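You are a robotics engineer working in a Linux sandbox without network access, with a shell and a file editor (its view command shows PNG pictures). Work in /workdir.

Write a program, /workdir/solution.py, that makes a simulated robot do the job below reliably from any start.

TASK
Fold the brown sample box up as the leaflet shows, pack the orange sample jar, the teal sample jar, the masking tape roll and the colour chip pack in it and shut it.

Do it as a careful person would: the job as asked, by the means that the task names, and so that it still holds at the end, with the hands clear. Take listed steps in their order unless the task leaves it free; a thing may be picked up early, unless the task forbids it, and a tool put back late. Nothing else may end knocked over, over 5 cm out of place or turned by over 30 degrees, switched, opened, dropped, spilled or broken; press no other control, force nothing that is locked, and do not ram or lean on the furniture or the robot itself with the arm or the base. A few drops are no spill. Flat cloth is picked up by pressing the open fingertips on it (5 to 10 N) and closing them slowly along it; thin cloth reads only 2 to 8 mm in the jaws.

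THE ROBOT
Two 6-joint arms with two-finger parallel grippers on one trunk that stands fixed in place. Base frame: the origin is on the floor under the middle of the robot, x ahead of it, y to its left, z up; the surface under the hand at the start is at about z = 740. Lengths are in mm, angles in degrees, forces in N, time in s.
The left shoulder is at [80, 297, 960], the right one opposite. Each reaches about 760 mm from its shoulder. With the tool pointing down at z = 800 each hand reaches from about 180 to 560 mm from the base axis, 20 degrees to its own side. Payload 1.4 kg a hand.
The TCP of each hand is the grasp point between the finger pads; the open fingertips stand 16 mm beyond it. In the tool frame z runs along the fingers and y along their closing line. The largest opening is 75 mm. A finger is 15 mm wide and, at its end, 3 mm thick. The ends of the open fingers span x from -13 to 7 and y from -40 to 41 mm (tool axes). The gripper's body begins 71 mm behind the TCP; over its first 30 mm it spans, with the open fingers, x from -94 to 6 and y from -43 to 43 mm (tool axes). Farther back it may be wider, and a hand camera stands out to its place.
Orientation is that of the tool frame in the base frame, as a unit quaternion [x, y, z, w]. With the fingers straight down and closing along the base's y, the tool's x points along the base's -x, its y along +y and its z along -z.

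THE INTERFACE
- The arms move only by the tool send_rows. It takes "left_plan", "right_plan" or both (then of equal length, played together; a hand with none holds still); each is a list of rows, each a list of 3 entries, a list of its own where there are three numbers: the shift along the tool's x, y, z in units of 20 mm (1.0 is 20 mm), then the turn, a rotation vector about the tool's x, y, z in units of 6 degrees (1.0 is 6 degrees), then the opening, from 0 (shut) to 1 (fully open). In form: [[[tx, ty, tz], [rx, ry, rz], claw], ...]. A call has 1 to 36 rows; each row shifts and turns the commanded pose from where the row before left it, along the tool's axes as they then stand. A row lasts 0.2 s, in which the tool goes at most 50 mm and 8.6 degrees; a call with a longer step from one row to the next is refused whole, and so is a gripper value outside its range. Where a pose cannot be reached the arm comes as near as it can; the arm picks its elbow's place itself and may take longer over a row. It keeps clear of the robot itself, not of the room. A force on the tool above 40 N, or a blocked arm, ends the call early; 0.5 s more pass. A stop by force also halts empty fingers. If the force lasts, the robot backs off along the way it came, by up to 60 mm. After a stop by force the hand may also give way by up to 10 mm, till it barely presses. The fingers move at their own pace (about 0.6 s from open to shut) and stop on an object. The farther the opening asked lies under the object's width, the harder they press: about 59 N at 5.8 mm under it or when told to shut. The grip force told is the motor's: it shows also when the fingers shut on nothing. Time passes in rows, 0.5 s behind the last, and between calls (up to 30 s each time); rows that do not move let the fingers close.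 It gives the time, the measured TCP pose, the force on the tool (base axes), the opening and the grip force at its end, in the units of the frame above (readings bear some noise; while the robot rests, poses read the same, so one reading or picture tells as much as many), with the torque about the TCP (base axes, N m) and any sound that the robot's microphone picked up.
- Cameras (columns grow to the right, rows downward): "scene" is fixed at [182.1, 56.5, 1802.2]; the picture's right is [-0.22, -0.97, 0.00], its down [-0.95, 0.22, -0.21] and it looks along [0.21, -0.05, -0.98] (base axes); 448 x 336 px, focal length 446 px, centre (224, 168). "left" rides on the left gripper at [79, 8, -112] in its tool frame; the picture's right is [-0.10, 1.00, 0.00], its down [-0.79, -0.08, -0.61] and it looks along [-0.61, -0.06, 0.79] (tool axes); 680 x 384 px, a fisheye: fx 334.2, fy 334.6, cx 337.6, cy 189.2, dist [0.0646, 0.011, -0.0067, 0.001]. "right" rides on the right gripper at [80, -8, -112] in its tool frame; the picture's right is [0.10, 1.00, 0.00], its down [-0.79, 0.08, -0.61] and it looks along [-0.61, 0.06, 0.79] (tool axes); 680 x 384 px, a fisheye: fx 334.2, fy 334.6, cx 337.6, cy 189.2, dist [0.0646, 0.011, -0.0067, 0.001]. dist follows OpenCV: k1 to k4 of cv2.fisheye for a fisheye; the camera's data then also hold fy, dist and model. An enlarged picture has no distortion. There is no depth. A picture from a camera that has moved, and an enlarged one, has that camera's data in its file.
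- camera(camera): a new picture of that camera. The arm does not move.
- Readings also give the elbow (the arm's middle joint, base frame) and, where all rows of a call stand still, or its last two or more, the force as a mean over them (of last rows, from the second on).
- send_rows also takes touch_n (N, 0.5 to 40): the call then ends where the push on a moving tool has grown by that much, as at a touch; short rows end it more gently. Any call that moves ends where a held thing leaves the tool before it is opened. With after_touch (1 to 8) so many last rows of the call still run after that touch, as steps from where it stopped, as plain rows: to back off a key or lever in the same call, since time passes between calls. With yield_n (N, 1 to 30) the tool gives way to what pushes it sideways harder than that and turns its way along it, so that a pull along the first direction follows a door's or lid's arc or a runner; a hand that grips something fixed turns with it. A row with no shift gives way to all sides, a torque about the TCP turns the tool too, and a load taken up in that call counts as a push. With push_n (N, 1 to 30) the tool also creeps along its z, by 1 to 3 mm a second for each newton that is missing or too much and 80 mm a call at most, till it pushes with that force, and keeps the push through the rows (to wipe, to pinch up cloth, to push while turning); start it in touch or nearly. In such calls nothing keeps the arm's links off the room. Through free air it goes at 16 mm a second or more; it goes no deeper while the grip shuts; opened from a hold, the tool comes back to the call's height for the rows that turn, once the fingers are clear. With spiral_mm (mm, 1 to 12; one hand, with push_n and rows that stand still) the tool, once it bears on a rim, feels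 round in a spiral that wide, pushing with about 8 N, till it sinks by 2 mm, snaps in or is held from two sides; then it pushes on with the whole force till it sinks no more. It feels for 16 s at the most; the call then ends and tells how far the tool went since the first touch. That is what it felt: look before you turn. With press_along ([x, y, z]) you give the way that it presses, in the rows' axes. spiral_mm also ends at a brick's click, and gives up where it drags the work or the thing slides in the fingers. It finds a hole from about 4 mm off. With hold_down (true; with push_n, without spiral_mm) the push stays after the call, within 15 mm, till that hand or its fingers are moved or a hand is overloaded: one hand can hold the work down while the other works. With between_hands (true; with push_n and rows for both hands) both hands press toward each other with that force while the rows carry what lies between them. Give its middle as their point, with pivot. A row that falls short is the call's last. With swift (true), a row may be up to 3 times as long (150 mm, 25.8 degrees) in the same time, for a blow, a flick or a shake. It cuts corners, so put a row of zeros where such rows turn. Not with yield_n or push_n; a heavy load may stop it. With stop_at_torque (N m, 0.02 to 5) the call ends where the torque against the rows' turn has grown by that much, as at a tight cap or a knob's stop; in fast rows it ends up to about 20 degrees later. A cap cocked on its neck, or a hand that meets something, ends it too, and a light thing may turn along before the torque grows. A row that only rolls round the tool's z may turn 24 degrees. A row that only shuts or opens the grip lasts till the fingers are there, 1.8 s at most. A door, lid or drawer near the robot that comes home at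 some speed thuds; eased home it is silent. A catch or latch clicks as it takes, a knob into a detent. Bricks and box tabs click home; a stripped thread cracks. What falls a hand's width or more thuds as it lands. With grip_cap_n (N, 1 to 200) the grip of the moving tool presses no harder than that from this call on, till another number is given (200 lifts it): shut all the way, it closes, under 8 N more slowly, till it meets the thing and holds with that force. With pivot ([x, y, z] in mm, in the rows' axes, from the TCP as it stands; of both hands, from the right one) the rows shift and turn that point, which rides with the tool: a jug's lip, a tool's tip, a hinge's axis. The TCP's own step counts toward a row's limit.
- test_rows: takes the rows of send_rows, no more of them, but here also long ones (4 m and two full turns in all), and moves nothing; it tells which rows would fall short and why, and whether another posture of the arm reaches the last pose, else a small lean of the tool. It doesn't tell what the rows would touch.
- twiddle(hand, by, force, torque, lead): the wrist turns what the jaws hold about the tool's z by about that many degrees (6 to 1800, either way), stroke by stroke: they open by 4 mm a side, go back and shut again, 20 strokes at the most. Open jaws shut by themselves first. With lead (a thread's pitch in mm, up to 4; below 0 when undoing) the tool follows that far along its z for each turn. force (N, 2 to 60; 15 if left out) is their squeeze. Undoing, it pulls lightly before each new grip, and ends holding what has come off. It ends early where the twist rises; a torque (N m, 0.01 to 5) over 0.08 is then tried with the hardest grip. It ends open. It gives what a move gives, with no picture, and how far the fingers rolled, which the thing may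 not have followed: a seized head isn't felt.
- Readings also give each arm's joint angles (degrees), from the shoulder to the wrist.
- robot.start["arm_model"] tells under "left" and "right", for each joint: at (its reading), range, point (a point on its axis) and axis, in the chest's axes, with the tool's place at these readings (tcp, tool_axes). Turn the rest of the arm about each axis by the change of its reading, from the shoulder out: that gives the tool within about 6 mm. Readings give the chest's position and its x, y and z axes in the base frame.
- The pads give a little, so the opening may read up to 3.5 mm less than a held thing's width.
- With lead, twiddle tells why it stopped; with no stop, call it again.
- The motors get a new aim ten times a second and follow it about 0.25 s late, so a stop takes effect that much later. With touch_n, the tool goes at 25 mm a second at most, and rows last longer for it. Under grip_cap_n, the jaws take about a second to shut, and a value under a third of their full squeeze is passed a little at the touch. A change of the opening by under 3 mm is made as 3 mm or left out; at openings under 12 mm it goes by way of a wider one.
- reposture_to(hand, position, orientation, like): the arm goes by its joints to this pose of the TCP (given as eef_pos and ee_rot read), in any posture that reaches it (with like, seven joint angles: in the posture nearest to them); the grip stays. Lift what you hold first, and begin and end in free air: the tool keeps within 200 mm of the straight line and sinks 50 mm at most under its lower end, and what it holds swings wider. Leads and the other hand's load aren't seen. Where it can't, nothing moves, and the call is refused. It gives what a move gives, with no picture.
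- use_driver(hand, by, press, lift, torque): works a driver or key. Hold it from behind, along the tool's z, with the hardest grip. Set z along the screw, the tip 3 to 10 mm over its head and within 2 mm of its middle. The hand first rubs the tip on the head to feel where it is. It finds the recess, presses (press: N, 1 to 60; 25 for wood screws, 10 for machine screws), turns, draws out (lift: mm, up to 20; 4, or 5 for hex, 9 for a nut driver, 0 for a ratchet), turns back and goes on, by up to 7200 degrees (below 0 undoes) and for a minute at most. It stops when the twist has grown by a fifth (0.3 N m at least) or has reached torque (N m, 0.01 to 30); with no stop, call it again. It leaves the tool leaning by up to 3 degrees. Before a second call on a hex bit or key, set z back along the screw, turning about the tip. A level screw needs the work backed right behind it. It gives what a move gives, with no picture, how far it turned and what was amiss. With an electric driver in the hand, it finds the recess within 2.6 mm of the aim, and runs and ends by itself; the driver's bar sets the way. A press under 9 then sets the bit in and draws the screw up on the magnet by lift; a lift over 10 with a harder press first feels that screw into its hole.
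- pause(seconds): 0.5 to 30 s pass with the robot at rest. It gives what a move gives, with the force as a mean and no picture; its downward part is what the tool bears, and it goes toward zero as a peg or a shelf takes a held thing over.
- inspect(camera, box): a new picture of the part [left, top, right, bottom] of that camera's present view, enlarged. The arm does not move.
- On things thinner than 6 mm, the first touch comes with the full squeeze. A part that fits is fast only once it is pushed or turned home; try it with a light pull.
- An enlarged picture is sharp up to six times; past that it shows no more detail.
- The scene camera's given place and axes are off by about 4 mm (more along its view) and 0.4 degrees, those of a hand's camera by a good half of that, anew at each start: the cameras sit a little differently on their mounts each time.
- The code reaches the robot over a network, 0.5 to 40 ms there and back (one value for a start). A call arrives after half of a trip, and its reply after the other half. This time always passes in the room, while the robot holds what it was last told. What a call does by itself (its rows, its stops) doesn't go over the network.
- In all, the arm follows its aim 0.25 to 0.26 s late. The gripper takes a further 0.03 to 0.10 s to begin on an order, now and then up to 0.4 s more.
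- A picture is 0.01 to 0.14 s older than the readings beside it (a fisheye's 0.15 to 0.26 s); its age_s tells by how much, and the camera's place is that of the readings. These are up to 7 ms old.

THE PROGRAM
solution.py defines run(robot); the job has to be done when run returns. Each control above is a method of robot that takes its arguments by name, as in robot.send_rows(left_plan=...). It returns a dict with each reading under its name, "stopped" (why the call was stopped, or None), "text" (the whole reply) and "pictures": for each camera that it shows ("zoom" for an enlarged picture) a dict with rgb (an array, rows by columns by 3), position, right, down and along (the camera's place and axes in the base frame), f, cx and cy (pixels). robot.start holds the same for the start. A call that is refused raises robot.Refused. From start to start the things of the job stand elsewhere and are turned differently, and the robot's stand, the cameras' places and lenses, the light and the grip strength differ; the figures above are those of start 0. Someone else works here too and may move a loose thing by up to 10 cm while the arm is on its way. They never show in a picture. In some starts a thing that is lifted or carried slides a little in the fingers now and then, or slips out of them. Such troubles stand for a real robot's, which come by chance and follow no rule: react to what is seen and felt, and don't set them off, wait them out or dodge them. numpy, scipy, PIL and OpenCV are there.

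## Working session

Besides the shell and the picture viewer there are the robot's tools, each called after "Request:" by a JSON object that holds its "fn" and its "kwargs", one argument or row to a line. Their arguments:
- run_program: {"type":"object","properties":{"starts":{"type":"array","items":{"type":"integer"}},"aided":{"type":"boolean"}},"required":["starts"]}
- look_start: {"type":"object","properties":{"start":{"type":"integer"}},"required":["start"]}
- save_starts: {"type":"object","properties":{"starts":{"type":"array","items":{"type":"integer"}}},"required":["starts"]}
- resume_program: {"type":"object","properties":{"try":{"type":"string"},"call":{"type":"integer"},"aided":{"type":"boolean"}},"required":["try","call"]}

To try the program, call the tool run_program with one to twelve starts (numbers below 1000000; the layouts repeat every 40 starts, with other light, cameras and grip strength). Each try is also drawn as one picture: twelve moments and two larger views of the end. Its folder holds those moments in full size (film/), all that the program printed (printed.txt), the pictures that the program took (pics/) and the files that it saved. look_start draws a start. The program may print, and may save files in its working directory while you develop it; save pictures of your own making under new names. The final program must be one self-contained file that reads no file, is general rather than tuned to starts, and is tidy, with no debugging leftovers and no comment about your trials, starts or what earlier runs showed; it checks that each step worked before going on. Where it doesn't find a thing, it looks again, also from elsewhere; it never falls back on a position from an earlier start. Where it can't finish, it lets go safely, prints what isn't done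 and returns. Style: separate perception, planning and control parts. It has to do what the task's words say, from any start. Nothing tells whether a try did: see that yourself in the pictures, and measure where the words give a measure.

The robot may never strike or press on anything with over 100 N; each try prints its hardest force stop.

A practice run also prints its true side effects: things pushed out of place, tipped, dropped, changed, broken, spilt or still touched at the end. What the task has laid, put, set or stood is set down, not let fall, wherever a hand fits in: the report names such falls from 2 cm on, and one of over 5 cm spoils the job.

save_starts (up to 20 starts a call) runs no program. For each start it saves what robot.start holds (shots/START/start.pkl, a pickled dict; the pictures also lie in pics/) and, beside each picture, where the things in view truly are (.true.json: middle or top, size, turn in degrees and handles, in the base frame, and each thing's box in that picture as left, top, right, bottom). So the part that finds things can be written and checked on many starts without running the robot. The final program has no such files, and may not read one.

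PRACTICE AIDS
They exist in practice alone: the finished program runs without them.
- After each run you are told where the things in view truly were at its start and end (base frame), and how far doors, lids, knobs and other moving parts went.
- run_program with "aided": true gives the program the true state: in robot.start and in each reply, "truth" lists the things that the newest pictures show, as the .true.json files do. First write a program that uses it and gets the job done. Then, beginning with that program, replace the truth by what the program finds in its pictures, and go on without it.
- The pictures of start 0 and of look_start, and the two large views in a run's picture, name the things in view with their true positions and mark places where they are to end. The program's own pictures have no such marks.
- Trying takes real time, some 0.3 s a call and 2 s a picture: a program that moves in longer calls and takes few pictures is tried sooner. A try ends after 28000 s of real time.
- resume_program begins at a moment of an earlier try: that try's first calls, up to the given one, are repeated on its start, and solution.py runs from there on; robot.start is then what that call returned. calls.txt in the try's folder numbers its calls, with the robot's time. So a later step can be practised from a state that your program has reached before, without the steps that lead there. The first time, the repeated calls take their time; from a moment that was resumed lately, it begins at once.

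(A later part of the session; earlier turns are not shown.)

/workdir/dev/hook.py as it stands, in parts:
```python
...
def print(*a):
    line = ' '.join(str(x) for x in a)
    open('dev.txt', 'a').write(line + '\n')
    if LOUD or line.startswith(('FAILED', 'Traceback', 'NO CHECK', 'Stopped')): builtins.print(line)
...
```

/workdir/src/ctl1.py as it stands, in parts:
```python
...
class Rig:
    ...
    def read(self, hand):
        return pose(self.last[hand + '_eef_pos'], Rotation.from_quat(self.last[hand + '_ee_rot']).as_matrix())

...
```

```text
truly, at the start (base frame, mm): brown sample box middle [446.0, -170.0, 741.0], turned 173.0 degrees; orange sample jar middle [469.0, 157.0, 759.0], turned -99.0 degrees; brown sample box inside top [446.0, -171.0, 743.0], turned 173.0 degrees; teal sample jar middle [457.0, 82.0, 759.0], turned -99.0 degrees; masking tape roll middle [557.0, 141.0, 753.0], turned 171.0 degrees; colour chip pack middle [545.0, 66.0, 753.0], turned -99.0 degrees; brown sample box right side middle [328.0, -156.0, 741.0], turned to -0.0 degrees (shut 90.0, open 0.0); brown sample box right front ear middle [341.0, -44.0, 742.0], turned to -0.0 degrees (shut 90.0, open 0.0); brown sample box right back ear middle [316.0, -268.0, 741.0], turned to 0.0 degrees (shut 90.0, open 0.0); brown sample box front wall middle [459.0, -57.0, 741.0], turned to -0.0 degrees (shut 90.0, open 0.0); brown sample box wall top middle [462.0, -27.0, 741.0], turned to 0.0 degrees (shut 90.0, open 0.0); brown sample box back wall middle [433.0, -282.0, 742.0], turned to 0.0 degrees (shut 90.0, open 0.0); picking tray middle [510.0, 112.0, 747.0], turned -99.0 degrees; brown sample box inner wall middle [465.0, 2.0, 741.0], turned to 0.0 degrees (shut 90.0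, open 0.0); brown sample box right lid wing middle [313.0, -381.0, 742.0], turned to 0.0 degrees (shut 90.0, open 0.0); brown sample box left side middle [563.0, -183.0, 741.0], turned to -0.0 degrees (shut 90.0, open 0.0)
truly, at the end (base frame, mm): brown sample box middle [422.0, -163.0, 741.0], turned 176.0 degrees; orange sample jar middle [435.0, -213.0, 758.0], turned -123.0 degrees; brown sample box inside top [421.0, -165.0, 743.0], turned 176.0 degrees; teal sample jar middle [365.0, -205.0, 758.0], turned 134.0 degrees; masking tape roll middle [468.0, -136.0, 752.0], turned -110.0 degrees; colour chip pack middle [385.0, -139.0, 752.0], turned 166.0 degrees; mini roller sleeve middle [367.0, -721.0, 770.0], turned 180.0 degrees; folded teal t-shirt middle [514.0, 378.0, 792.0], turned -90.0 degrees; folded teal t-shirt middle [527.0, 377.0, 771.0], turned -89.0 degrees; sanding block middle [457.0, -675.0, 758.0], turned -90.0 degrees; folded teal t-shirt middle [518.0, 380.0, 750.0], turned -91.0 degrees; stencil brush middle [367.0, -779.0, 781.0], turned 180.0 degrees; brown sample box right back ear middle [353.0, -242.0, 768.0], turned to 89.7 degrees (shut 90.0, open 0.0); brown sample box back wall middle [415.0, -251.0, 768.0], turned to 87.7 degrees (shut 90.0, open 0.0); pink tape roll middle [367.0, -846.0, 749.0], turned 180.0 degrees; brown sample box right lid wing middle [334.0, -161.0, 770.0], turned to 89.0 degrees (shut 90.0, open 0.0)
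truly, parts that move: brown sample box right side turns from 90 (shut) to 0 (open) degrees: -0 at the start, -0 to 148.5 on the way, 89.7 at the end; brown sample box right front ear turns from 90 (shut) to 0 (open) degrees: -0 at the start, -34.4 to 144.2 on the way, 89.6 at the end; brown sample box right back ear turns from 90 (shut) to 0 (open) degrees: 0 at the start, -34.3 to 150.1 on the way, 89.7 at the end; brown sample box front wall turns from 90 (shut) to 0 (open) degrees: -0 at the start, -0.2 to 90.7 on the way, 89.5 at the end; brown sample box wall top turns from 90 (shut) to 0 (open) degrees: 0 at the start, -0.4 to 87.4 on the way, 84.3 at the end; brown sample box back wall turns from 90 (shut) to 0 (open) degrees: 0 at the start, -1.4 to 90.5 on the way, 87.7 at the end; brown sample box inner wall turns from 90 (shut) to 0 (open) degrees: 0 at the start, 0 to 119.4 on the way, 94.9 at the end; brown sample box right lid wing turns from 90 (shut) to 0 (open) degrees: 0 at the start, 0 to 151.9 on the way, 89 at the end

start 264: the program ran to its end; ended at 105 s after 54 calls; force stops 0; side effects: none; picture: runs/100_start264/film.png
truly, at the start (base frame, mm): brown sample box middle [518.0, -185.0, 741.0], turned 177.0 degrees; orange sample jar middle [426.0, 165.0, 759.0], turned -84.0 degrees; brown sample box inside top [518.0, -187.0, 743.0], turned 177.0 degrees; teal sample jar middle [434.0, 89.0, 759.0], turned -84.0 degrees; masking tape roll middle [516.0, 173.0, 753.0], turned -174.0 degrees; colour chip pack middle [524.0, 97.0, 753.0], turned -84.0 degrees; brown sample box right front ear middle [406.0, -66.0, 741.0], turned to -0.0 degrees (shut 90.0, open 0.0); brown sample box right side middle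 [400.0, -178.0, 741.0], turned to 0.0 degrees (shut 90.0, open 0.0); folded teal t-shirt middle [514.0, 378.0, 792.0], turned -90.0 degrees; folded teal t-shirt middle [527.0, 377.0, 771.0], turned -89.0 degrees; folded teal t-shirt middle [518.0, 380.0, 750.0], turned -91.0 degrees; brown sample box right back ear middle [394.0, -291.0, 741.0], turned to 0.0 degrees (shut 90.0, open 0.0); brown sample box front wall middle [524.0, -72.0, 741.0], turned to -0.0 degrees (shut 90.0, open 0.0); brown sample box wall top middle [526.0, -42.0, 741.0], turned to -0.0 degrees (shut 90.0, open 0.0); brown sample box inner wall middle [527.0, -13.0, 741.0], turned to -0.0 degrees (shut 90.0, open 0.0); picking tray middle [478.0, 132.0, 747.0], turned -84.0 degrees
truly, at the end (base frame, mm): brown sample box middle [518.0, -185.0, 741.0], turned 177.0 degrees; orange sample jar middle [426.0, 165.0, 759.0], turned -84.0 degrees; brown sample box inside top [518.0, -187.0, 743.0], turned 177.0 degrees; teal sample jar middle [434.0, 89.0, 759.0], turned -84.0 degrees; masking tape roll middle [516.0, 173.0, 753.0], turned -174.0 degrees; colour chip pack middle [524.0, 97.0, 753.0], turned -84.0 degrees; folded teal t-shirt middle [514.0, 378.0, 792.0], turned -90.0 degrees; brown sample box right lid wing middle [398.0, -403.0, 741.0], turned to 0.0 degrees (shut 90.0, open 0.0); mini roller sleeve middle [367.0, -721.0, 770.0], turned -180.0 degrees; folded teal t-shirt middle [527.0, 377.0, 771.0], turned -89.0 degrees; folded teal t-shirt middle [518.0, 380.0, 750.0], turned -91.0 degrees; stencil brush middle [367.0, -779.0, 781.0], turned -180.0 degrees; sanding block middle [457.0, -675.0, 758.0], turned -90.0 degrees; brown sample box lid flap middle [500.0, -509.0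, 741.0], turned to 0.0 degrees (shut 90.0, open 0.0); brown sample box right back ear middle [394.0, -291.0, 741.0], turned to 0.0 degrees (shut 90.0, open 0.0); brown sample box lid middle [506.0, -406.0, 741.0], turned to 0.0 degrees (shut 90.0, open 0.0)
truly, parts that move: brown sample box right front ear turns from 90 (shut) to 0 (open) degrees: -0 at the start, -0 to -0 on the way, -0 at the end; brown sample box right side turns from 90 (shut) to 0 (open) degrees: 0 at the start, 0 to 0 on the way, 0 at the end; brown sample box right back ear turns from 90 (shut) to 0 (open) degrees: 0 at the start, 0 to 0 on the way, 0 at the end; brown sample box front wall turns from 90 (shut) to 0 (open) degrees: -0 at the start, -0 to -0 on the way, -0 at the end; brown sample box wall top turns from 90 (shut) to 0 (open) degrees: -0 at the start, -0 to -0 on the way, -0 at the end; brown sample box inner wall turns from 90 (shut) to 0 (open) degrees: -0 at the start, -0 to -0 on the way, -0 at the end; brown sample box back wall turns from 90 (shut) to 0 (open) degrees: -0 at the start, -0 to -0 on the way, -0 at the end; brown sample box right lid wing turns from 90 (shut) to 0 (open) degrees: 0 at the start, 0 to 0 on the way, 0 at the end
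Stopped because the mat or the tray was not found. Not done: finding the blank, folding the sides up, folding the ears in, locking the front wall, folding the wings, folding the tuck flap, raising the back wall, packing the things, shutting the lid.

start 269: the program ran to its end; ended at 1901 s after 922 calls; force stops 1, the hardest at 40 N; side effects: none; picture: runs/100_start269/film.png
truly, at the start (base frame, mm): brown sample box middle [472.0, -229.0, 741.0], turned -165.0 degrees; orange sample jar middle [457.0, 135.0, 759.0], turned -102.0 degrees; brown sample box inside top [472.0, -231.0, 743.0], turned -165.0 degrees; teal sample jar middle [441.0, 61.0, 759.0], turned -102.0 degrees; masking tape roll middle [544.0, 114.0, 753.0], turned 168.0 degrees; colour chip pack middle [528.0, 40.0, 753.0], turned -102.0 degrees; brown sample box right front ear middle [329.0, -151.0, 741.0], turned to -0.0 degrees (shut 90.0, open 0.0); brown sample box right side middle [358.0, -260.0, 741.0], turned to -0.0 degrees (shut 90.0, open 0.0); brown sample box front wall middle [443.0, -120.0, 741.0], turned to -0.0 degrees (shut 90.0, open 0.0); brown sample box wall top middle [435.0, -91.0, 741.0], turned to 0.0 degrees (shut 90.0, open 0.0); brown sample box inner wall middle [427.0, -62.0, 741.0], turned to 0.0 degrees (shut 90.0, open 0.0); picking tray middle [496.0, 88.0, 747.0], turned -102.0 degrees; brown sample box right back ear middle [387.0, -368.0, 741.0], turned to 0.0 degrees (shut 90.0, open 0.0); folded teal t-shirt middle [514.0, 328.0, 792.0], turned -90.0 degrees; folded teal t-shirt middle [527.0, 327.0, 771.0], turned -89.0 degrees; brown sample box left front ear middle [557.0, -90.0, 741.0], turned to -0.0 degrees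 (shut 90.0, open 0.0)
truly, at the end (base frame, mm): brown sample box middle [436.0, -197.0, 741.0], turned 170.0 degrees; orange sample jar middle [438.0, -245.0, 758.0], turned -152.0 degrees; brown sample box inside top [436.0, -198.0, 743.0], turned 170.0 degrees; teal sample jar middle [380.0, -236.0, 758.0], turned -14.0 degrees; masking tape roll middle [477.0, -174.0, 752.0], turned 175.0 degrees; colour chip pack middle [406.0, -174.0, 752.0], turned 20.0 degrees; folded teal t-shirt middle [514.0, 328.0, 792.0], turned -90.0 degrees; brown sample box right back ear middle [360.0, -268.0, 768.0], turned to 89.5 degrees (shut 90.0, open 0.0); mini roller sleeve middle [367.0, -771.0, 770.0], turned 180.0 degrees; folded teal t-shirt middle [527.0, 327.0, 771.0], turned -89.0 degrees; brown sample box back wall middle [421.0, -283.0, 768.0], turned to 87.7 degrees (shut 90.0, open 0.0); folded teal t-shirt middle [518.0, 330.0, 750.0], turned -91.0 degrees; sanding block middle [457.0, -725.0, 758.0], turned -90.0 degrees; stencil brush middle [367.0, -829.0, 781.0], turned 180.0 degrees; brown sample box right lid wing middle [349.0, -185.0, 770.0], turned to 88.6 degrees (shut 90.0, open 0.0); brown sample box lid middle [435.0, -204.0, 791.0], turned to 94.5 degrees (shut 90.0, open 0.0)
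truly, parts that move: brown sample box right front ear turns from 90 (shut) to 0 (open) degrees: -0 at the start, -21 to 142 on the way, 89.6 at the end; brown sample box right side turns from 90 (shut) to 0 (open) degrees: -0 at the start, -0 to 145.4 on the way, 89.7 at the end; brown sample box front wall turns from 90 (shut) to 0 (open) degrees: -0 at the start, -0.1 to 90.9 on the way, 89.5 at the end; brown sample box wall top turns from 90 (shut) to 0 (open) degrees: 0 at the start, -0.3 to 97.1 on the way, 92.4 at the end; brown sample box inner wall turns from 90 (shut) to 0 (open) degrees: 0 at the start, 0 to 104.7 on the way, 86.8 at the end; brown sample box right back ear turns from 90 (shut) to 0 (open) degrees: 0 at the start, -21.2 to 145.2 on the way, 89.5 at the end; brown sample box left front ear turns from 90 (shut) to 0 (open) degrees: -0 at the start, -27.3 to 144.2 on the way, 89.6 at the end; brown sample box back wall turns from 90 (shut) to 0 (open) degrees: -0 at the start, -1.3 to 90.5 on the way, 87.7 at the end

start 270: the program ran to its end; ended at 1739 s after 844 calls; force stops 0; side effects: none; picture: runs/100_start270/film.png
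truly, at the start (base frame, mm): brown sample box middle [528.0, -240.0, 741.0], turned 157.0 degrees; orange sample jar middle [539.0, 129.0, 759.0], turned -119.0 degrees; brown sample box inside top [527.0, -241.0, 743.0], turned 157.0 degrees; teal sample jar middle [502.0, 63.0, 759.0], turned -119.0 degrees; masking tape roll middle [617.0, 85.0, 753.0], turned 151.0 degrees; colour chip pack middle [581.0, 18.0, 753.0], turned -119.0 degrees; brown sample box right side middle [419.0, -193.0, 741.0], turned to 0.0 degrees (shut 90.0, open 0.0); brown sample box right front ear middle [464.0, -90.0, 741.0], turned to -0.0 degrees (shut 90.0, open 0.0); brown sample box right back ear middle [375.0, -297.0, 741.0], turned to 0.0 degrees (shut 90.0, open 0.0); folded teal t-shirt middle [514.0, 328.0, 792.0], turned -90.0 degrees; folded teal t-shirt middle [527.0, 327.0, 771.0], turned -89.0 degrees; folded teal t-shirt middle [518.0, 330.0, 750.0], turned -91.0 degrees; brown sample box right lid wing middle [340.0, -404.0, 741.0], turned to 0.0 degrees (shut 90.0, open 0.0); brown sample box front wall middle [573.0, -136.0, 741.0], turned to -0.0 degrees (shut 90.0, open 0.0); brown sample box back wall middle [483.0, -344.0, 741.0], turned to -0.0 degrees (shut 90.0, open 0.0); brown sample box wall top middle [584.0, -108.0, 741.0], turned to -0.0 degrees (shut 90.0, open 0.0)
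truly, at the end (base frame, mm): brown sample box middle [389.0, -96.0, 741.0], turned -174.0 degrees; orange sample jar middle [405.0, -140.0, 758.0], turned -174.0 degrees; brown sample box inside top [389.0, -97.0, 743.0], turned -174.0 degrees; teal sample jar middle [347.0, -143.0, 758.0], turned -153.0 degrees; masking tape roll middle [426.0, -61.0, 752.0], turned 177.0 degrees; colour chip pack middle [349.0, -77.0, 752.0], turned 176.0 degrees; folded teal t-shirt middle [514.0, 328.0, 792.0], turned -90.0 degrees; mini roller sleeve middle [367.0, -771.0, 770.0], turned 180.0 degrees; folded teal t-shirt middle [527.0, 327.0, 771.0], turned -89.0 degrees; folded teal t-shirt middle [518.0, 330.0, 750.0], turned -91.0 degrees; sanding block middle [457.0, -725.0, 758.0], turned -90.0 degrees; stencil brush middle [367.0, -829.0, 781.0], turned 180.0 degrees; brown sample box right back ear middle [336.0, -185.0, 768.0], turned to 89.5 degrees (shut 90.0, open 0.0); brown sample box back wall middle [398.0, -183.0, 768.0], turned to 87.7 degrees (shut 90.0, open 0.0)
truly, parts that move: brown sample box right side turns from 90 (shut) to 0 (open) degrees: 0 at the start, 0 to 148.2 on the way, 89.7 at the end; brown sample box right front ear turns from 90 (shut) to 0 (open) degrees: -0 at the start, -33.5 to 147.6 on the way, 89.6 at the end; brown sample box right back ear turns from 90 (shut) to 0 (open) degrees: 0 at the start, -33.4 to 143.7 on the way, 89.5 at the end; brown sample box right lid wing turns from 90 (shut) to 0 (open) degrees: 0 at the start, 0 to 150.8 on the way, 88.5 at the end; brown sample box front wall turns from 90 (shut) to 0 (open) degrees: -0 at the start, -0.1 to 90.5 on the way, 89.5 at the end; brown sample box back wall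 turns from 90 (shut) to 0 (open) degrees: -0 at the start, -1 to 90.5 on the way, 87.7 at the end; brown sample box wall top turns from 90 (shut) to 0 (open) degrees: -0 at the start, -0.4 to 91.6 on the way, 89.2 at the end; brown sample box lid turns from 90 (shut) to 0 (open) degrees: 0 at the start, -0.3 to 94.6 on the way, 94.6 at the end

start 274: the program ran to its end; ended at 1874 s after 878 calls; force stops 1, the hardest at 40 N; side effects: none; picture: runs/100_start274/film.png
truly, at the start (base frame, mm): brown sample box middle [512.0, -189.0, 741.0], turned 173.0 degrees; orange sample jar middle [494.0, 158.0, 759.0], turned -81.0 degrees; brown sample box inside top [512.0, -191.0, 743.0], turned 173.0 degrees; teal sample jar middle [506.0, 83.0, 759.0], turned -81.0 degrees; masking tape roll middle [584.0, 169.0, 753.0], turned -171.0 degrees; colour chip pack middle [595.0, 94.0, 753.0], turned -81.0 degrees; brown sample box right side middle [395.0, -174.0, 741.0], turned to 0.0 degrees (shut 90.0, open 0.0); brown sample box right front ear middle [410.0, -62.0, 741.0], turned to -0.0 degrees (shut 90.0, open 0.0); folded teal t-shirt middle [514.0, 378.0, 792.0], turned -90.0 degrees; brown sample box right back ear middle [381.0, -285.0, 741.0], turned to 0.0 degrees (shut 90.0, open 0.0); folded teal t-shirt middle [527.0, 377.0, 771.0], turned -89.0 degrees; folded teal t-shirt middle [518.0, 380.0, 750.0], turned -91.0 degrees; brown sample box front wall middle [527.0, -77.0, 741.0], turned to -0.0 degrees (shut 90.0, open 0.0); brown sample box wall top middle [531.0, -47.0, 741.0], turned to -0.0 degrees (shut 90.0, open 0.0); brown sample box inner wall middle [535.0, -18.0, 741.0], turned to -0.0 degrees (shut 90.0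, open 0.0); brown sample box back wall middle [498.0, -301.0, 741.0], turned to -0.0 degrees (shut 90.0, open 0.0)
truly, at the end (base frame, mm): brown sample box middle [414.0, -86.0, 741.0], turned -169.0 degrees; orange sample jar middle [435.0, -125.0, 758.0], turned 171.0 degrees; teal sample jar middle [385.0, -133.0, 758.0], turned 87.0 degrees; masking tape roll middle [449.0, -45.0, 752.0], turned -126.0 degrees; colour chip pack middle [369.0, -72.0, 752.0], turned -179.0 degrees; folded teal t-shirt middle [514.0, 378.0, 792.0], turned -90.0 degrees; mini roller sleeve middle [367.0, -721.0, 770.0], turned 180.0 degrees; folded teal t-shirt middle [527.0, 377.0, 771.0], turned -89.0 degrees; folded teal t-shirt middle [518.0, 380.0, 750.0], turned -91.0 degrees; sanding block middle [457.0, -675.0, 758.0], turned -90.0 degrees; stencil brush middle [367.0, -779.0, 781.0], turned 180.0 degrees; brown sample box right back ear middle [369.0, -181.0, 768.0], turned to 89.5 degrees (shut 90.0, open 0.0); pink tape roll middle [367.0, -846.0, 749.0], turned 180.0 degrees
truly, parts that move: brown sample box right side turns from 90 (shut) to 0 (open) degrees: 0 at the start, 0 to 148.5 on the way, 89.7 at the end; brown sample box right front ear turns from 90 (shut) to 0 (open) degrees: -0 at the start, -34.8 to 145.9 on the way, 89.6 at the end; brown sample box right back ear turns from 90 (shut) to 0 (open) degrees: 0 at the start, -34.7 to 147.5 on the way, 89.5 at the end; brown sample box front wall turns from 90 (shut) to 0 (open) degrees: -0 at the start, -0.2 to 90.6 on the way, 89.5 at the end; brown sample box wall top turns from 90 (shut) to 0 (open) degrees: -0 at the start, -0.4 to 90.4 on the way, 88.1 at the end; brown sample box inner wall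 turns from 90 (shut) to 0 (open) degrees: -0 at the start, -0 to 109.1 on the way, 91.1 at the end; brown sample box back wall turns from 90 (shut) to 0 (open) degrees: -0 at the start, -0.8 to 90.5 on the way, 87.7 at the end; brown sample box right lid wing turns from 90 (shut) to 0 (open) degrees: 0 at the start, 0 to 152.6 on the way, 89.3 at the end

start 276: the program ran to its end; ended at 1920 s after 943 calls; force stops 0; side effects: none; picture: runs/100_start276/film.png
truly, at the start (base frame, mm): brown sample box middle [465.0, -118.0, 741.0], turned -174.0 degrees; orange sample jar middle [449.0, 220.0, 759.0], turned -91.0 degrees; brown sample box inside top [465.0, -120.0, 743.0], turned -174.0 degrees; teal sample jar middle [448.0, 144.0, 759.0], turned -91.0 degrees; masking tape roll middle [539.0, 217.0, 753.0], turned 179.0 degrees; colour chip pack middle [538.0, 141.0, 753.0], turned -91.0 degrees; brown sample box right front ear middle [335.0, -19.0, 741.0], turned to -0.0 degrees (shut 90.0, open 0.0); brown sample box right side middle [348.0, -131.0, 741.0], turned to 0.0 degrees (shut 90.0, open 0.0); brown sample box front wall middle [452.0, -5.0, 741.0], turned to -0.0 degrees (shut 90.0, open 0.0); brown sample box wall top middle [449.0, 24.0, 741.0], turned to -0.0 degrees (shut 90.0, open 0.0); brown sample box inner wall middle [446.0, 54.0, 741.0], turned to -0.0 degrees (shut 90.0, open 0.0); brown sample box right back ear middle [361.0, -243.0, 741.0], turned to 0.0 degrees (shut 90.0, open 0.0); folded teal t-shirt middle [514.0, 428.0, 792.0], turned -90.0 degrees; brown sample box back wall middle [478.0, -230.0, 741.0], turned to -0.0 degrees (shut 90.0, open 0.0); folded teal t-shirt middle [527.0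, 427.0, 771.0], turned -89.0 degrees; folded teal t-shirt middle [518.0, 430.0, 750.0], turned -91.0 degrees
truly, at the end (base frame, mm): brown sample box middle [436.0, -106.0, 741.0], turned -172.0 degrees; orange sample jar middle [452.0, -149.0, 758.0], turned 157.0 degrees; teal sample jar middle [393.0, -159.0, 758.0], turned -23.0 degrees; masking tape roll middle [473.0, -76.0, 752.0], turned 168.0 degrees; colour chip pack middle [395.0, -89.0, 752.0], turned 178.0 degrees; mini roller sleeve middle [367.0, -671.0, 770.0], turned 180.0 degrees; folded teal t-shirt middle [514.0, 428.0, 792.0], turned -90.0 degrees; folded teal t-shirt middle [527.0, 427.0, 771.0], turned -89.0 degrees; stencil brush middle [367.0, -729.0, 781.0], turned 180.0 degrees; folded teal t-shirt middle [518.0, 430.0, 750.0], turned -91.0 degrees; sanding block middle [457.0, -625.0, 758.0], turned -90.0 degrees; pink tape roll middle [367.0, -796.0, 749.0], turned 180.0 degrees; picking tray middle [496.0, 182.0, 747.0], turned -91.0 degrees; brown sample box right back ear middle [385.0, -197.0, 768.0], turned to 89.6 degrees (shut 90.0, open 0.0)
truly, parts that move: brown sample box right front ear turns from 90 (shut) to 0 (open) degrees: -0 at the start, -21.3 to 144.3 on the way, 89.6 at the end; brown sample box right side turns from 90 (shut) to 0 (open) degrees: 0 at the start, 0 to 145.6 on the way, 89.7 at the end; brown sample box front wall turns from 90 (shut) to 0 (open) degrees: -0 at the start, -0.3 to 90.6 on the way, 89.5 at the end; brown sample box wall top turns from 90 (shut) to 0 (open) degrees: -0 at the start, -0.4 to 90.1 on the way, 87.1 at the end; brown sample box inner wall turns from 90 (shut) to 0 (open) degrees: -0 at the start, -0 to 121.9 on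 the way, 92.7 at the end; brown sample box right back ear turns from 90 (shut) to 0 (open) degrees: 0 at the start, -21.6 to 150.2 on the way, 89.6 at the end; brown sample box back wall turns from 90 (shut) to 0 (open) degrees: -0 at the start, -0.7 to 90.5 on the way, 87.7 at the end; brown sample box right lid wing turns from 90 (shut) to 0 (open) degrees: 0 at the start, 0 to 152.7 on the way, 90.6 at the end
```

```bash
cd /workdir && cat runs/100_start264/calls.txt | cut -c1-100 | grep -n -i "camera\|inspect"; ls runs/100_start264/pics; cat tmp/sheet.py; sed -n 1,110p fin/c_vision.py
```

```text
3:3 6.1 s camera
6:6 12.4 s camera
9:9 21.0 s camera
12:12 25.6 s camera
15:15 30.1 s camera
18:18 36.4 s camera
21:21 43.0 s camera
24:24 48.0 s camera
27:27 53.9 s camera
30:30 58.6 s camera
33:33 63.4 s camera
36:36 69.8 s camera
39:39 76.4 s camera
42:42 81.7 s camera
45:45 87.9 s camera
48:48 93.1 s camera
51:51 98.3 s camera
54:54 105.1 s camera
000_left.json
000_left.png
000_right.json
000_right.png
000_scene.json
000_scene.png
004_right.json
004_right.png
008_right.json
008_right.png
012_right.json
012_right.png
016_right.json
016_right.png
019_right.json
019_right.png
023_scene.json
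023_scene.png
027_right.json
027_right.png
031_right.json
031_right.png
035_right.json
035_right.png
038_right.json
038_right.png
042_right.json
042_right.png
046_scene.json
046_scene.png
050_right.json
050_right.png
054_right.json
054_right.png
058_right.json
058_right.png
062_right.json
062_right.png
066_right.json
066_right.png
070_scene.json
070_scene.png
import sys,cv2,glob,numpy as np
d=sys.argv[1]; ims=[]
for n in sys.argv[2:]:
    dd,n=(n.split(':') if ':' in n else (d,n))
    f=glob.glob(f'/workdir/runs/{dd}/pics/{int(n):03d}_*.png')[0]
    im=cv2.resize(cv2.imread(f),(420,237),interpolation=cv2.INTER_AREA); cv2.putText(im,dd[-3:]+':'+n,(4,16),0,0.55,(0,255,255),2); ims.append(im)
while len(ims)%3: ims.append(ims[0]*0)
cv2.imwrite('/workdir/tmp/s.png',np.vstack([np.hstack(ims[i:i+3]) for i in range(0,len(ims),3)]))


# ---------------------------------------------------------------- perception

def ramp(x, low, high):
    return np.clip((x - low) / (high - low), 0, 1)


def blur(image, sigma):
    return cv2.GaussianBlur(image.astype(np.float32), (0, 0), sigma)


def sample(image, pixels):
    """Values at pixel positions; zero outside the picture."""
    return ndimage.map_coordinates(image, [pixels[..., 1], pixels[..., 0]], order=1)


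BROWN = np.array([0.187, 0.292])


class View:
    """A picture with its camera. `free` marks the pixels that no hand hides, `cast` is the camera's colour cast."""

    def __init__(self, picture, cast=(0, 0)):
        self.rgb = picture['rgb']
        self.T = pose(picture['position'], Rotation.from_matrix(
            np.column_stack([picture['right'], picture['down'], picture['along']])).as_matrix())
        self.f = np.array([picture['f'], picture.get('fy', picture['f'])])
        self.c = np.array([picture['cx'], picture['cy']]) - 0.5
        self.dist = picture.get('dist') if picture.get('model') == 'fisheye' else None
        self.free = np.pad(np.ones(np.array(self.rgb.shape[:2]) - 6, np.float32), 3)
        self.cast = cast

    @property
    def eye(self):
        return self.T[:3, 3]

    def project(self, points):
        p = apply(inv(self.T), points)
        if self.dist is None:
            return p[..., :2] / np.maximum(p[..., 2:], 1e-3) * self.f + self.c
        r = np.maximum(np.hypot(p[..., 0], p[..., 1]), 1e-9)
        t = np.minimum(np.arctan2(r, p[..., 2]), 1.6)
        return p[..., :2] * (t * self.stretch(t) / r)[..., None] * self.f + self.c

    def stretch(self, t):
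        k, t2 = self.dist, t * t
        return 1 + t2 * (k[0] + t2 * (k[1] + t2 * (k[2] + t2 * k[3])))

    def rays(self, pixels):
        m = (np.asarray(pixels, float) - self.c) / self.f
        if self.dist is None:
            d = np.concatenate([m, np.ones_like(m[..., :1])], -1)
        else:
            t = r = np.maximum(np.hypot(m[..., 0], m[..., 1]), 1e-9)
            for _ in range(8):
                t = r / self.stretch(t)
            d = np.concatenate([m * (np.sin(t) / r)[..., None], np.cos(t)[..., None]], -1)
        return unit(d) @ self.T[:3, :3].T

    def on_plane(self, pixels, z):
        d = self.rays(pixels)
        return self.eye + d * ((z - self.eye[2]) / d[..., 2:])

    def hide_hand(self, T, width):
        """Marks the fingers and the body of a hand as hidden."""
        profile = [(0, -6), (20, -23), (40, -40), (54, -58), (64, -78), (72, -98), (82, -98)]
        parts = [list(itertools.product((-96, 8), np.linspace(-50, 50, 5), (-64, -100)))]
        for side in (1, -1):
            parts.append([(x, side * (width / 2 + y), TIP - s) for s, back in profile
                          for x in (8, back) for y in (0, 3 + 0.33 * s)])
        mask = np.zeros(self.free.shape, np.uint8)
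        for part in parts:
            cv2.fillConvexPoly(mask, cv2.convexHull(self.project(apply(T, part)).astype(np.int32)), 1)
        self.free[cv2.dilate(mask, np.ones((15, 15))) > 0] = 0

    def hide(self, points, radius):
        """Marks balls round some points as hidden."""
        for pixel, far in zip(self.project(points), np.linalg.norm(points - self.eye, axis=1)):
            if abs(pixel).max() < 2000:
                cv2.circle(self.free, pixel.astype(int).tolist(), int(self.f[0] * radius / far), 0, -1)

    def chroma(self):
        """Logarithms of red over green and of green over blue, both without the cast, and of the brightness."""
        red, green, blue = np.moveaxis(np.log(blur(self.rgb, 0.6) + 4), -1, 0)
        return red - green - self.cast[0], green - blue - self.cast[1], (red + green + blue) / 3

    def balance(self, blank):
        """Takes the colour cast from the pixels that show the flat blank."""
        red, yellow, light = self.chroma()
        rows, columns = np.indices(red.shape)
        u, v, _ = np.moveaxis(apply(inv(blank.B), self.on_plane(np.dstack([columns, rows]), TABLE)), -1, 0)
        card = (abs(u) < 80) & (v > -330) & (v < 180) & (self.free > 0)
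        card &= (abs(red - BROWN[0]) < 0.2) & (abs(yellow - BROWN[1]) < 0.17) & (light > 4.2)
        if card.sum() > 200:
            self.cast = np.median([red[card], yellow[card]], 1) - BROWN + self.cast


def outline_samples(spacing=5.0):
    """Points along all panels' outlines: panel, place, direction, outward normal, and whether flutes show."""
    rows = []
    for index, (_, _, _, outline) in enumerate(PANELS.values()):
        corners = np.c_[outline, np.zeros(len(outline))]
        for a, b in zip(corners, np.roll(corners, -1, 0)):
            count, along = int(np.linalg.norm(b - a) / spacing), unit(b - a)
            outward = np.cross(along, Z)
            for s in (np.arange(count) + 0.5) / max(count, 1):
                point = a + s * (b - a)
                joined = any(cv2.pointPolygonTest(np.float32(other[3]), (point + 0.7 * outward)[:2].tolist(), False) > 0
                             for other in PANELS.values())
```

```bash
cd /workdir && python3 tmp/sheet.py 100_start264 4 8 12 16 19 23 27 31 35 38 42 46 50 54 58 && sed -n 255,353p fin/c_vision.py && sed -n 455,500p fin/c_vision.py && sed -n 420,520p fin/f_job.py
```

```text
        if len(ranges) > 1:
            guesses += [box.changed(**dict(zip(ranges, angles)))
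                        for angles in itertools.product(*(np.linspace(*span, 4)[1:3] for span in ranges.values()))]
        for wide in (False, True):
            if not any(fit.share() > 0.72 for fit in fits):
                places = [self.seek_place(self.seek_place(guess, 20 * turn + 10, 5 * turn, 12) if wide else guess, 18, turn, 5)
                          for guess in guesses]
                states = places[:1] + [self.seek_angles(placed, ranges, earlier) for placed in places if ranges]
                fits += [self.refine(state, loose, HELD if held else LEVEL) for state in states]
        return max(fits, key=lambda fit: fit.found.sum() - 0.7 * len(fit.found))

    def align(self, box):
        """Finds the box where another look, which may have been the other hand's, has just shown it."""
        near = self.refine(box, spread=MEASURED, radii=(12, 8, 5, 3, 2))
        wide = self.refine(self.seek_place(near.box, 20, 2, 4), spread=MEASURED) if near.share() < 0.75 else near
        return wide if wide.share() > near.share() + 0.15 else near

    def locate_flat(self, box, wide):
        """Finds the flat blank when the camera's height and tilt are in doubt too."""
        if wide:
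            box = self.seek_place(box, 120, 20, 14)
        return self.refine(self.seek_place(box, 25, 6, 7), spread=ADRIFT, radii=(24, 16, 10, 6, 4, 3, 2))

    def refine(self, box, loose=(), spread=LEVEL, radii=(8, 5, 3, 2)):
        """Least squares on the marks."""
        prior = foreknowledge(loose, spread)
        total = np.zeros(len(prior))
        for radius in radii:
            marks = Marks(self.view, box)
            offsets = np.arange(-radius, radius + 0.1, 0.25)
            pixels = marks.pixel[:, None] + offsets[:, None] * marks.normal[:, None]
            response = self.response(marks, pixels, 1) * (sample(self.view.free, pixels) > 0.9)
            best = (response * (1 - 0.3 * (offsets / radius) ** 2)).argmax(1)
            near = np.maximum(response - 0.7 * response[np.arange(len(best)), best, None], 0)
            near *= abs(offsets - offsets[best, None]) < 2.1
            miss = (near * offsets).sum(1) / np.maximum(near.sum(1), 1e-9)
            trust = ramp(response.max(1), 0.25, 0.6) * np.where(marks.kind == OUTLINE, 1, 0.6)
            J, change = marks.jacobian(), np.zeros(len(prior))
            for _ in range(6):
                weight = trust / (1 + ((miss - J @ change) / (0.3 + 0.2 * radius)) ** 2)
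                information = J.T @ (J * weight[:, None]) + prior
                change = np.linalg.solve(information, J.T @ (weight * miss) - prior @ total)
            total += change
            box = Box(box.B @ nudge(change), {name: box.angles[name] + turn for name, turn in zip(HINGES, change[6:])})
        found = (trust > 0.2) & (abs(miss - J @ change) < 1.3)
        return Fit(box, np.linalg.inv(information), marks.panel, found)


class Fit:
    """A box as fitted to a picture."""

    def __init__(self, box, covariance, panels, found):
        self.box, self.covariance, self.panels, self.found = box, covariance, panels, found

    def share(self, name=None):
        """Share of the marks that were found: of all, or of those that a crease carries."""
        chosen = CARRIES[self.panels, HINGES.index(name)] if name else np.ones(len(self.found), bool)
        return self.found[chosen].sum() / (chosen.sum() + 2)

    def spread(self, name):
        index = 6 + HINGES.index(name)
        return np.sqrt(self.covariance[index, index])

    @property
    def firm(self):
        deviation = np.sqrt(np.diag(self.covariance))
        return self.share() > 0.55 and deviation[:2].max() < 1.5 and deviation[5] < 0.7


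GRID = 5.0
MAP_X, MAP_Y = np.arange(50, 900, GRID), np.arange(-800, 600, GRID)


def top_map(view, image, z=TABLE):
    """An image of a view laid out on a level plane, rows along x and columns along y."""
    points = np.stack(np.broadcast_arrays(MAP_X[:, None], MAP_Y, z), -1)
    return sample(image * view.free, view.project(points))


def find_blank(view):
    """The flat blank in a picture of the whole table, which is balanced by it."""
    view.balance(match_blank(view))
    return match_blank(view)


def match_blank(view):
    card = 2 * top_map(view, Sight(view).card).astype(np.float32) - 0.7
    found = []
    for turn in range(-70, 71, 2):
        shape = np.zeros((161, 161), np.uint8)
        for panel in PANELS.values():
            corners = np.array(panel[3]) @ rot(Z, turn)[:2, :2].T / GRID + 80
            cv2.fillConvexPoly(shape, np.round(corners[:, ::-1] * 16).astype(np.int32), 1, shift=4)
        template = 3.0 * shape - 2.0 * cv2.dilate(shape, np.ones((9, 9)))
        merit = cv2.filter2D(card, -1, template, borderType=cv2.BORDER_CONSTANT)
        i, j = np.unravel_index(merit.argmax(), merit.shape)
        found.append((merit[i, j] / shape.sum(), MAP_X[i], MAP_Y[j], turn))
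    return Box(box_pose(*max(found)[1:]))

        up = unit(Z - sight * sight[2])
        across, down = np.meshgrid(np.arange(-18, 18, 0.25), np.arange(15, -19, -0.25))
        self.points = apply(inv(mount), self.middle + across[..., None] * np.cross(up, sight) + down[..., None] * up)
        self.patch = 0

    def add(self, view):
        self.patch = np.maximum(self.patch, sample(blur(view.rgb[..., 0], 0.5), view.project(apply(view.T, self.points))))
        dark = largest_patch(self.patch < np.percentile(self.patch, [8, 60]).mean())
        self.ray = unit(self.points[dark & (np.cumsum(dark.sum(1)) < 800)[:, None]].mean(0))

    def miss(self, mount):
        return np.cross(mount[:3, :3] @ self.ray, self.middle - mount[:3, 3])


class Calibration:
    """Joint offsets and camera mount of one arm, from its pictures of the blank and of its own fingertips."""

    def __init__(self, hand, mount):
        self.hand, self.given, self.mount = hand, mount, mount
        self.numbers, self.samples, self.places, self.casts = np.zeros(12), [], [], []
        self.tips = [Fingertip(side, mount) for side in (1, -1)]

    @property
    def offset(self):
        return self.numbers[:6]

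    @property
    def cast(self):
        return np.median(self.casts or [(0, 0)], 0)

    def correct(self, picture, width):
        """The view of a picture from where the camera truly was."""
        view = View(picture, self.cast)
        view.q = joints(self.hand, view.T @ inv(self.given))
        T = chain(self.hand, view.q + self.offset)
        view.T = T @ self.mount
        view.hide_hand(T, width)
        return view

    def revise(self, views):
        """Earlier views, by all that is known now."""
        for view in views:
            view.T, view.cast = chain(self.hand, view.q + self.offset) @ self.mount, self.cast
        return views

    def begin(self, box, doubt):

    def packed(self, thing):
        """A thing that fell into the box still has to be set down in its spot, if the fingers fit round it."""
        return thing.lies_in(self.box) and not (thing.fell and max(map(self.rating, self.grips(thing).values())) > 0)

    def pack(self):
        for thing in self.things:
            if thing.T is None:
                self.find(thing)
        for index, thing in enumerate(self.things):
            for _ in range(5):
                if self.packed(thing):
                    break
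                self.make_room(lambda box: self.forecast_packing(box, self.things[index:]))
                if not self.transfer(thing):
                    self.find(thing)
        self.park('left')
        self.observe('right')
        self.notice('right', self.things, self.box.at(0, 0), 80)
        for thing in self.things:
            if not thing.lies_in(self.box):
                raise Failure(f'the {thing.name} could not be put in the box')

    def watch_wedge(self):
        """Gives the left fingertips' place in the box's frame, as that hand's camera shows it."""
        fit = Sight(self.rig.look('left')).locate(self.box, ['lid', 'flap'], {'lid': (50, 86), 'flap': (40, 115)})
        if fit.share() < 0.4:
            raise Stopped('the tuck flap could not be made out')
        self.box = fit.box
        return apply(inv(fit.box.B) @ self.arms['left'].at, TIP * Z)

    def tuck_flap(self):
        """With the lid held ajar, the left hand bends the tuck flap in and comes down on top of the front wall."""
        frame, aim, force = self.box, np.array([125, 66.0]), 0
        self.rig.perform('left', Move(wedge(frame, 143, 70)))
        for _ in range(10):
            self.rig.perform('left', Move(wedge(frame, *aim, force), stride=6))
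            _, v, z = self.watch_wedge()
            if v < 78.5:
                return self.rig.perform('left', Move(wedge(frame, aim[0], aim[1] + 55 - z, force + 1, 4), lead=0))
            ahead = np.clip(v - 88, min(v - 76, 12), 22) * (z > 60 or v > 112)
            aim += [-ahead, 64 - z]
            force = np.interp(v - ahead, (76, 105), (4, 0))
        raise Stopped('the tuck flap would not go in')

    def dip_flap(self, dips):
        """Presses the lid till the tuck flap has slid down the left fingers into the box."""
        for dip in dips:
            self.rig.perform('right', dip)
            if self.arms['right'].lag < 3:
                return
        raise Stopped('the tuck flap would not slide down')

    def close_lid(self, left, right):
        """The left hand is the box's backstop and the flap's guide while the right one folds the lid down."""
        arm, (steady, *dips, press, leave, reopen) = self.arms['left'], right.later
        if self.arms['right'].lag > 7:
            return self.rig.perform('right', reopen)
        self.rig.perform('right', steady)
        self.box, v = left.box.changed(back=90, lid=90 - AJAR), left.box.B[:3, 1]
        stop = arm.goal
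        self.rig.perform('left', Move(stop.T, lead=0), Move(pose(35 * v + 10 * Z) @ stop.T))
        try:
            self.tuck_flap()
            self.dip_flap(dips)
        except Stopped:
            self.rig.perform('left', Move(wedge(left.box, 143, 70), Step(pose(35 * v + 10 * Z) @ stop.T, stop.jaws), stop, stride=12))
            return self.rig.perform('right', reopen)
        T = arm.at
        self.rig.perform('left', Move(pose(8 * v + 8 * Z) @ T, pose(25 * v + 50 * Z) @ T, stride=6))
        self.rig.perform('right', press, leave)

    def spread_sides(self):
        """A side that leans in keeps the lid's wing from passing it."""
        for side in ('far', 'near'):
            self.act(plan_spread, side)
        self.observe('right', 'near', 'far')

    def shut(self):
        """Only the tuck flap's grip on the front wall keeps the lid down, so a lid that stays nearly shut needs just a push."""
        for attempt in range(5):
            if self.box.angles['flap'] < 30:
                raise Failure('the tuck flap was bent back')
            nearly = self.box.opening < 18
            if nearly:
                self.act(plan_press_lid)
            else:
                self.make_room(forecast_closing)
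                if attempt:
                    self.spread_sides()
                self.park('right')
                left = self.act(plan_backstop)
                right = left and self.act(plan_lower_lid)
                if right:
                    with contextlib.suppress(Stopped):
                        self.close_lid(left, right)
                    self.box = self.box.changed(**SHUT)
            self.box = self.box.changed(swings=LID_SWINGS)
            self.let_go()
            self.observe('right', back=(30, 94), lid=(0, 100), flap=(-6, 94))
            if self.box.opening < (8 if nearly else 2) and self.box.angles['flap'] > 30:
```

View /workdir/tmp/s.png

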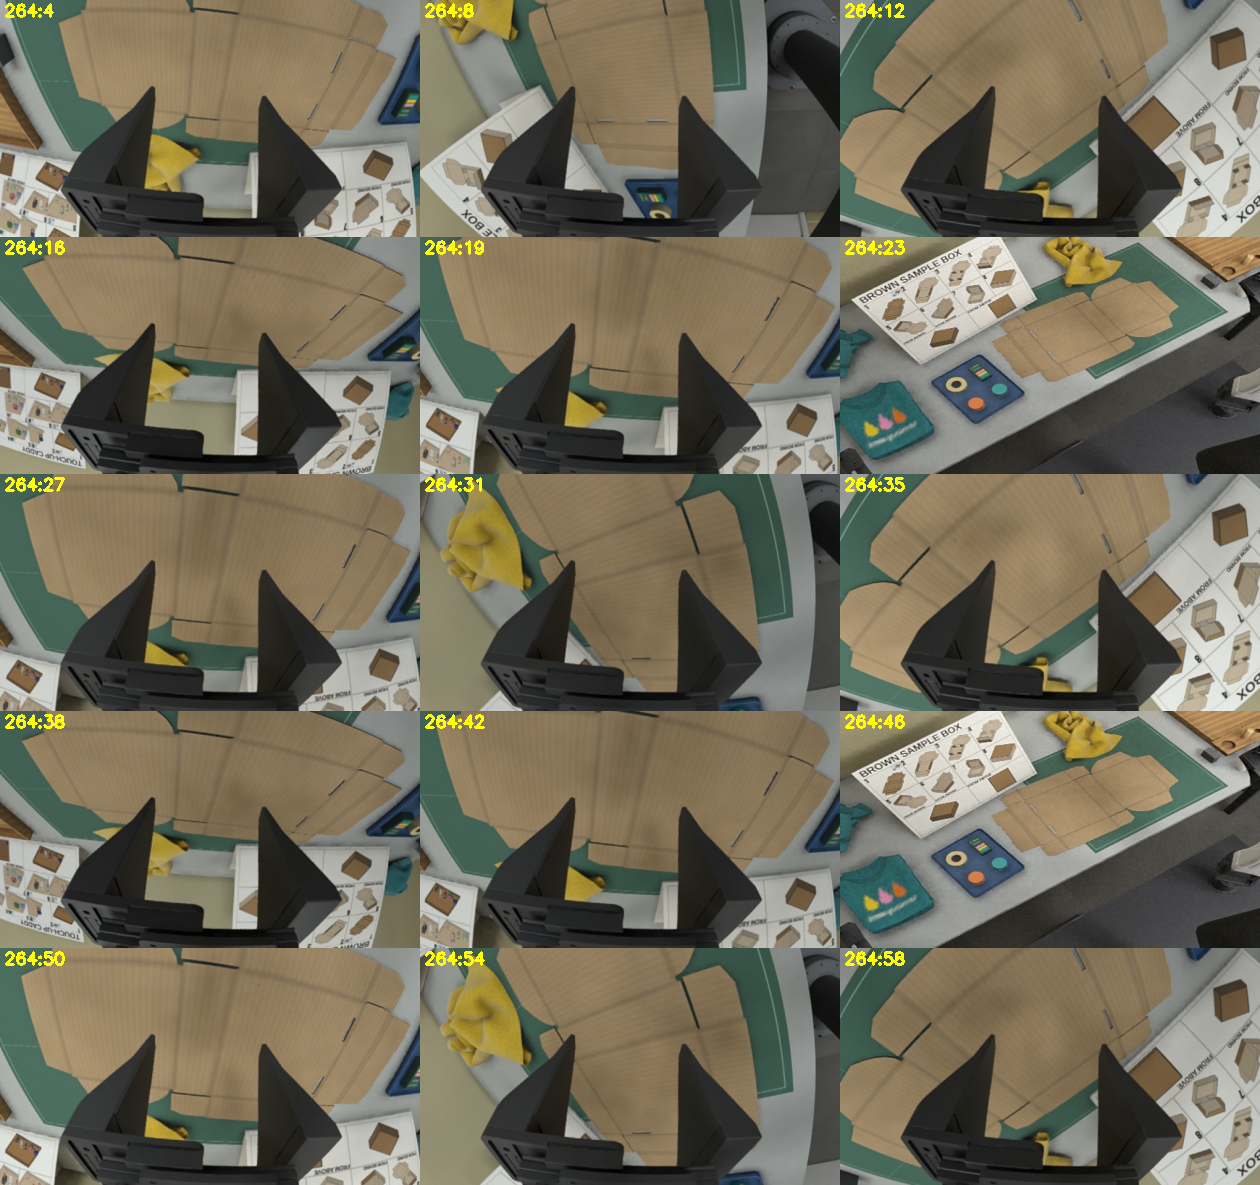

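```bash
cd /workdir && cat tools/f.py | head -40; sed -n 520,570p fin/f_job.py; cat > tmp/t264.py <<'EOF'
exec(open('/workdir/tools/f.py').read())
import json
def load(f):
    p=json.load(open(f[:-4]+'.json')); p['rgb']=cv2.imread(f)[...,::-1].copy(); return p
d='/workdir/runs/'+sys.argv[1]+'/pics/'
p=load(d+'000_scene.png'); print({k:v for k,v in p.items() if k!='rgb'})
EOF
python3 tmp/t264.py 100_start264
```

```text
import pickle,sys,glob,json,time
for _f in sorted(glob.glob('/workdir/fin/*.py')): exec(open(_f).read())
np.set_printoptions(precision=1,suppress=True,linewidth=200)
_s=open('/workdir/tools/v.py').read(); exec(_s[_s.index('def load'):])
_s=open('/workdir/tools/layouts.py').read(); exec(_s[:_s.index('if __name__')])
_h=open('/workdir/dev/hook.py').read(); exec(_h[_h.index('def freeze'):_h.index('def checkpoint')])
def rdir(run,start): return glob.glob(f'/workdir/runs/{run}_*{start}')[0] if start is not None else glob.glob(f'/workdir/runs/{run}_*')[0]
def logs(run,start=None): return {r['n']:r for r in pickle.load(open(rdir(run,start)+'/log.pkl','rb'))}
def fits(run,start=None):
    out=[]; view=None
    def stream():
        h=open(rdir(run,start)+'/fits.pkl','rb')
        while True:
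            try: yield from pickle.load(h)
            except EOFError: return
    for f in stream():
        view=thaw(f['view'],None,{}) or view
        if not hasattr(view,'cast'): view.cast=np.subtract(view.brown or BROWN,BROWN)
        out.append(dict(f,view=view,args=thaw(f['args'],None,{}),fit=thaw(f['fit'],None,{})))
    return out
def ckjob(run,start=None,i=-1):
    f=sorted(glob.glob(rdir(run,start)+'/ck_*.pkl'),key=lambda f:float(f.split('ck_')[1].split('_')[0]))[i]
    return thaw(pickle.load(open(f,'rb'))[0],None,{})
def trace(run,start,a,b,name,hand='right',along=0):
    L=logs(run,start); box=[f for f in fits(run,start) if f['n']<=a][-1]['fit'].box; box=box.changed(box_pose(*box.place))
    cut=Section(box,name,along,1)
    for n in range(a+1,b+1):
        r=L[n]; x=r['arms'][hand]; o=''
        if x['force'] is None: continue
        for T in (x['at'],x['goal']):
            inner=np.sign(T[:3,1]@cut.n); t=apply(T,[0,inner*x['width']/2,16])-cut.spot(0)
            o+=' a%6.1f z%6.1f k%5.1f roll%6.1f yaw%5.1f |'%(t@cut.n,t[2],t@cut.k,bearing(-T[2,2],-T[:3,2]@cut.n),np.degrees(np.arcsin(T[:3,1]@cut.k)))
        F=np.array(x['force']); g=re.search(hand+r'_finger_force: ([\d.]+)',r['text'])[1]
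        print(n,r['control'][:5],o,'w%5.1f g%5s'%(x['width'],g),'F n%4.0f k%4.0f z%4.0f'%(F@cut.n,F@cut.k,F[2]),'STOP'*('stopped in' in r['text']))
            if self.box.opening < (8 if nearly else 2) and self.box.angles['flap'] > 30:
                return
        raise Failure('the lid would not stay shut')

    def steps(self):
        return [(self.survey, 'finding the blank'), (self.fold_sides, 'folding the sides up'),
                (self.fold_ears, 'folding the ears in'), (self.fold_front, 'locking the front wall'),
                (self.fold_wings, 'folding the wings'), (self.fold_flap, 'folding the tuck flap'),
                (self.raise_lid, 'raising the back wall'), (self.pack, 'packing the things'), (self.shut, 'shutting the lid')]

    def attempt(self, step):
        """Does a step; if it fails, lets go and takes it up again from what the pictures then show."""
        for _ in range(2):
            with contextlib.suppress(Failure):
                return step()
            self.let_go()
            if self.table:
                self.observe('right', *(name for name in HINGES if name != 'top'))
        step()


def run(robot):
    job = Job(robot)
    steps = job.steps()
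    for index, (step, _) in enumerate(steps):
        try:
            job.attempt(step)
        except Failure as failure:
            print(f'Stopped because {failure}. Not done: ' + ', '.join(name for _, name in steps[index:]) + '.')
            break
    job.let_go()
{'position': [99.0, 159.1, 1848.7], 'right': [-0.5707, -0.8212, 0.0], 'down': [-0.7584, 0.527, -0.3834], 'along': [0.3149, -0.2188, -0.9236], 'f': 461.6, 'cx': 224.0, 'cy': 168.0, 'age_s': 0.031}
```

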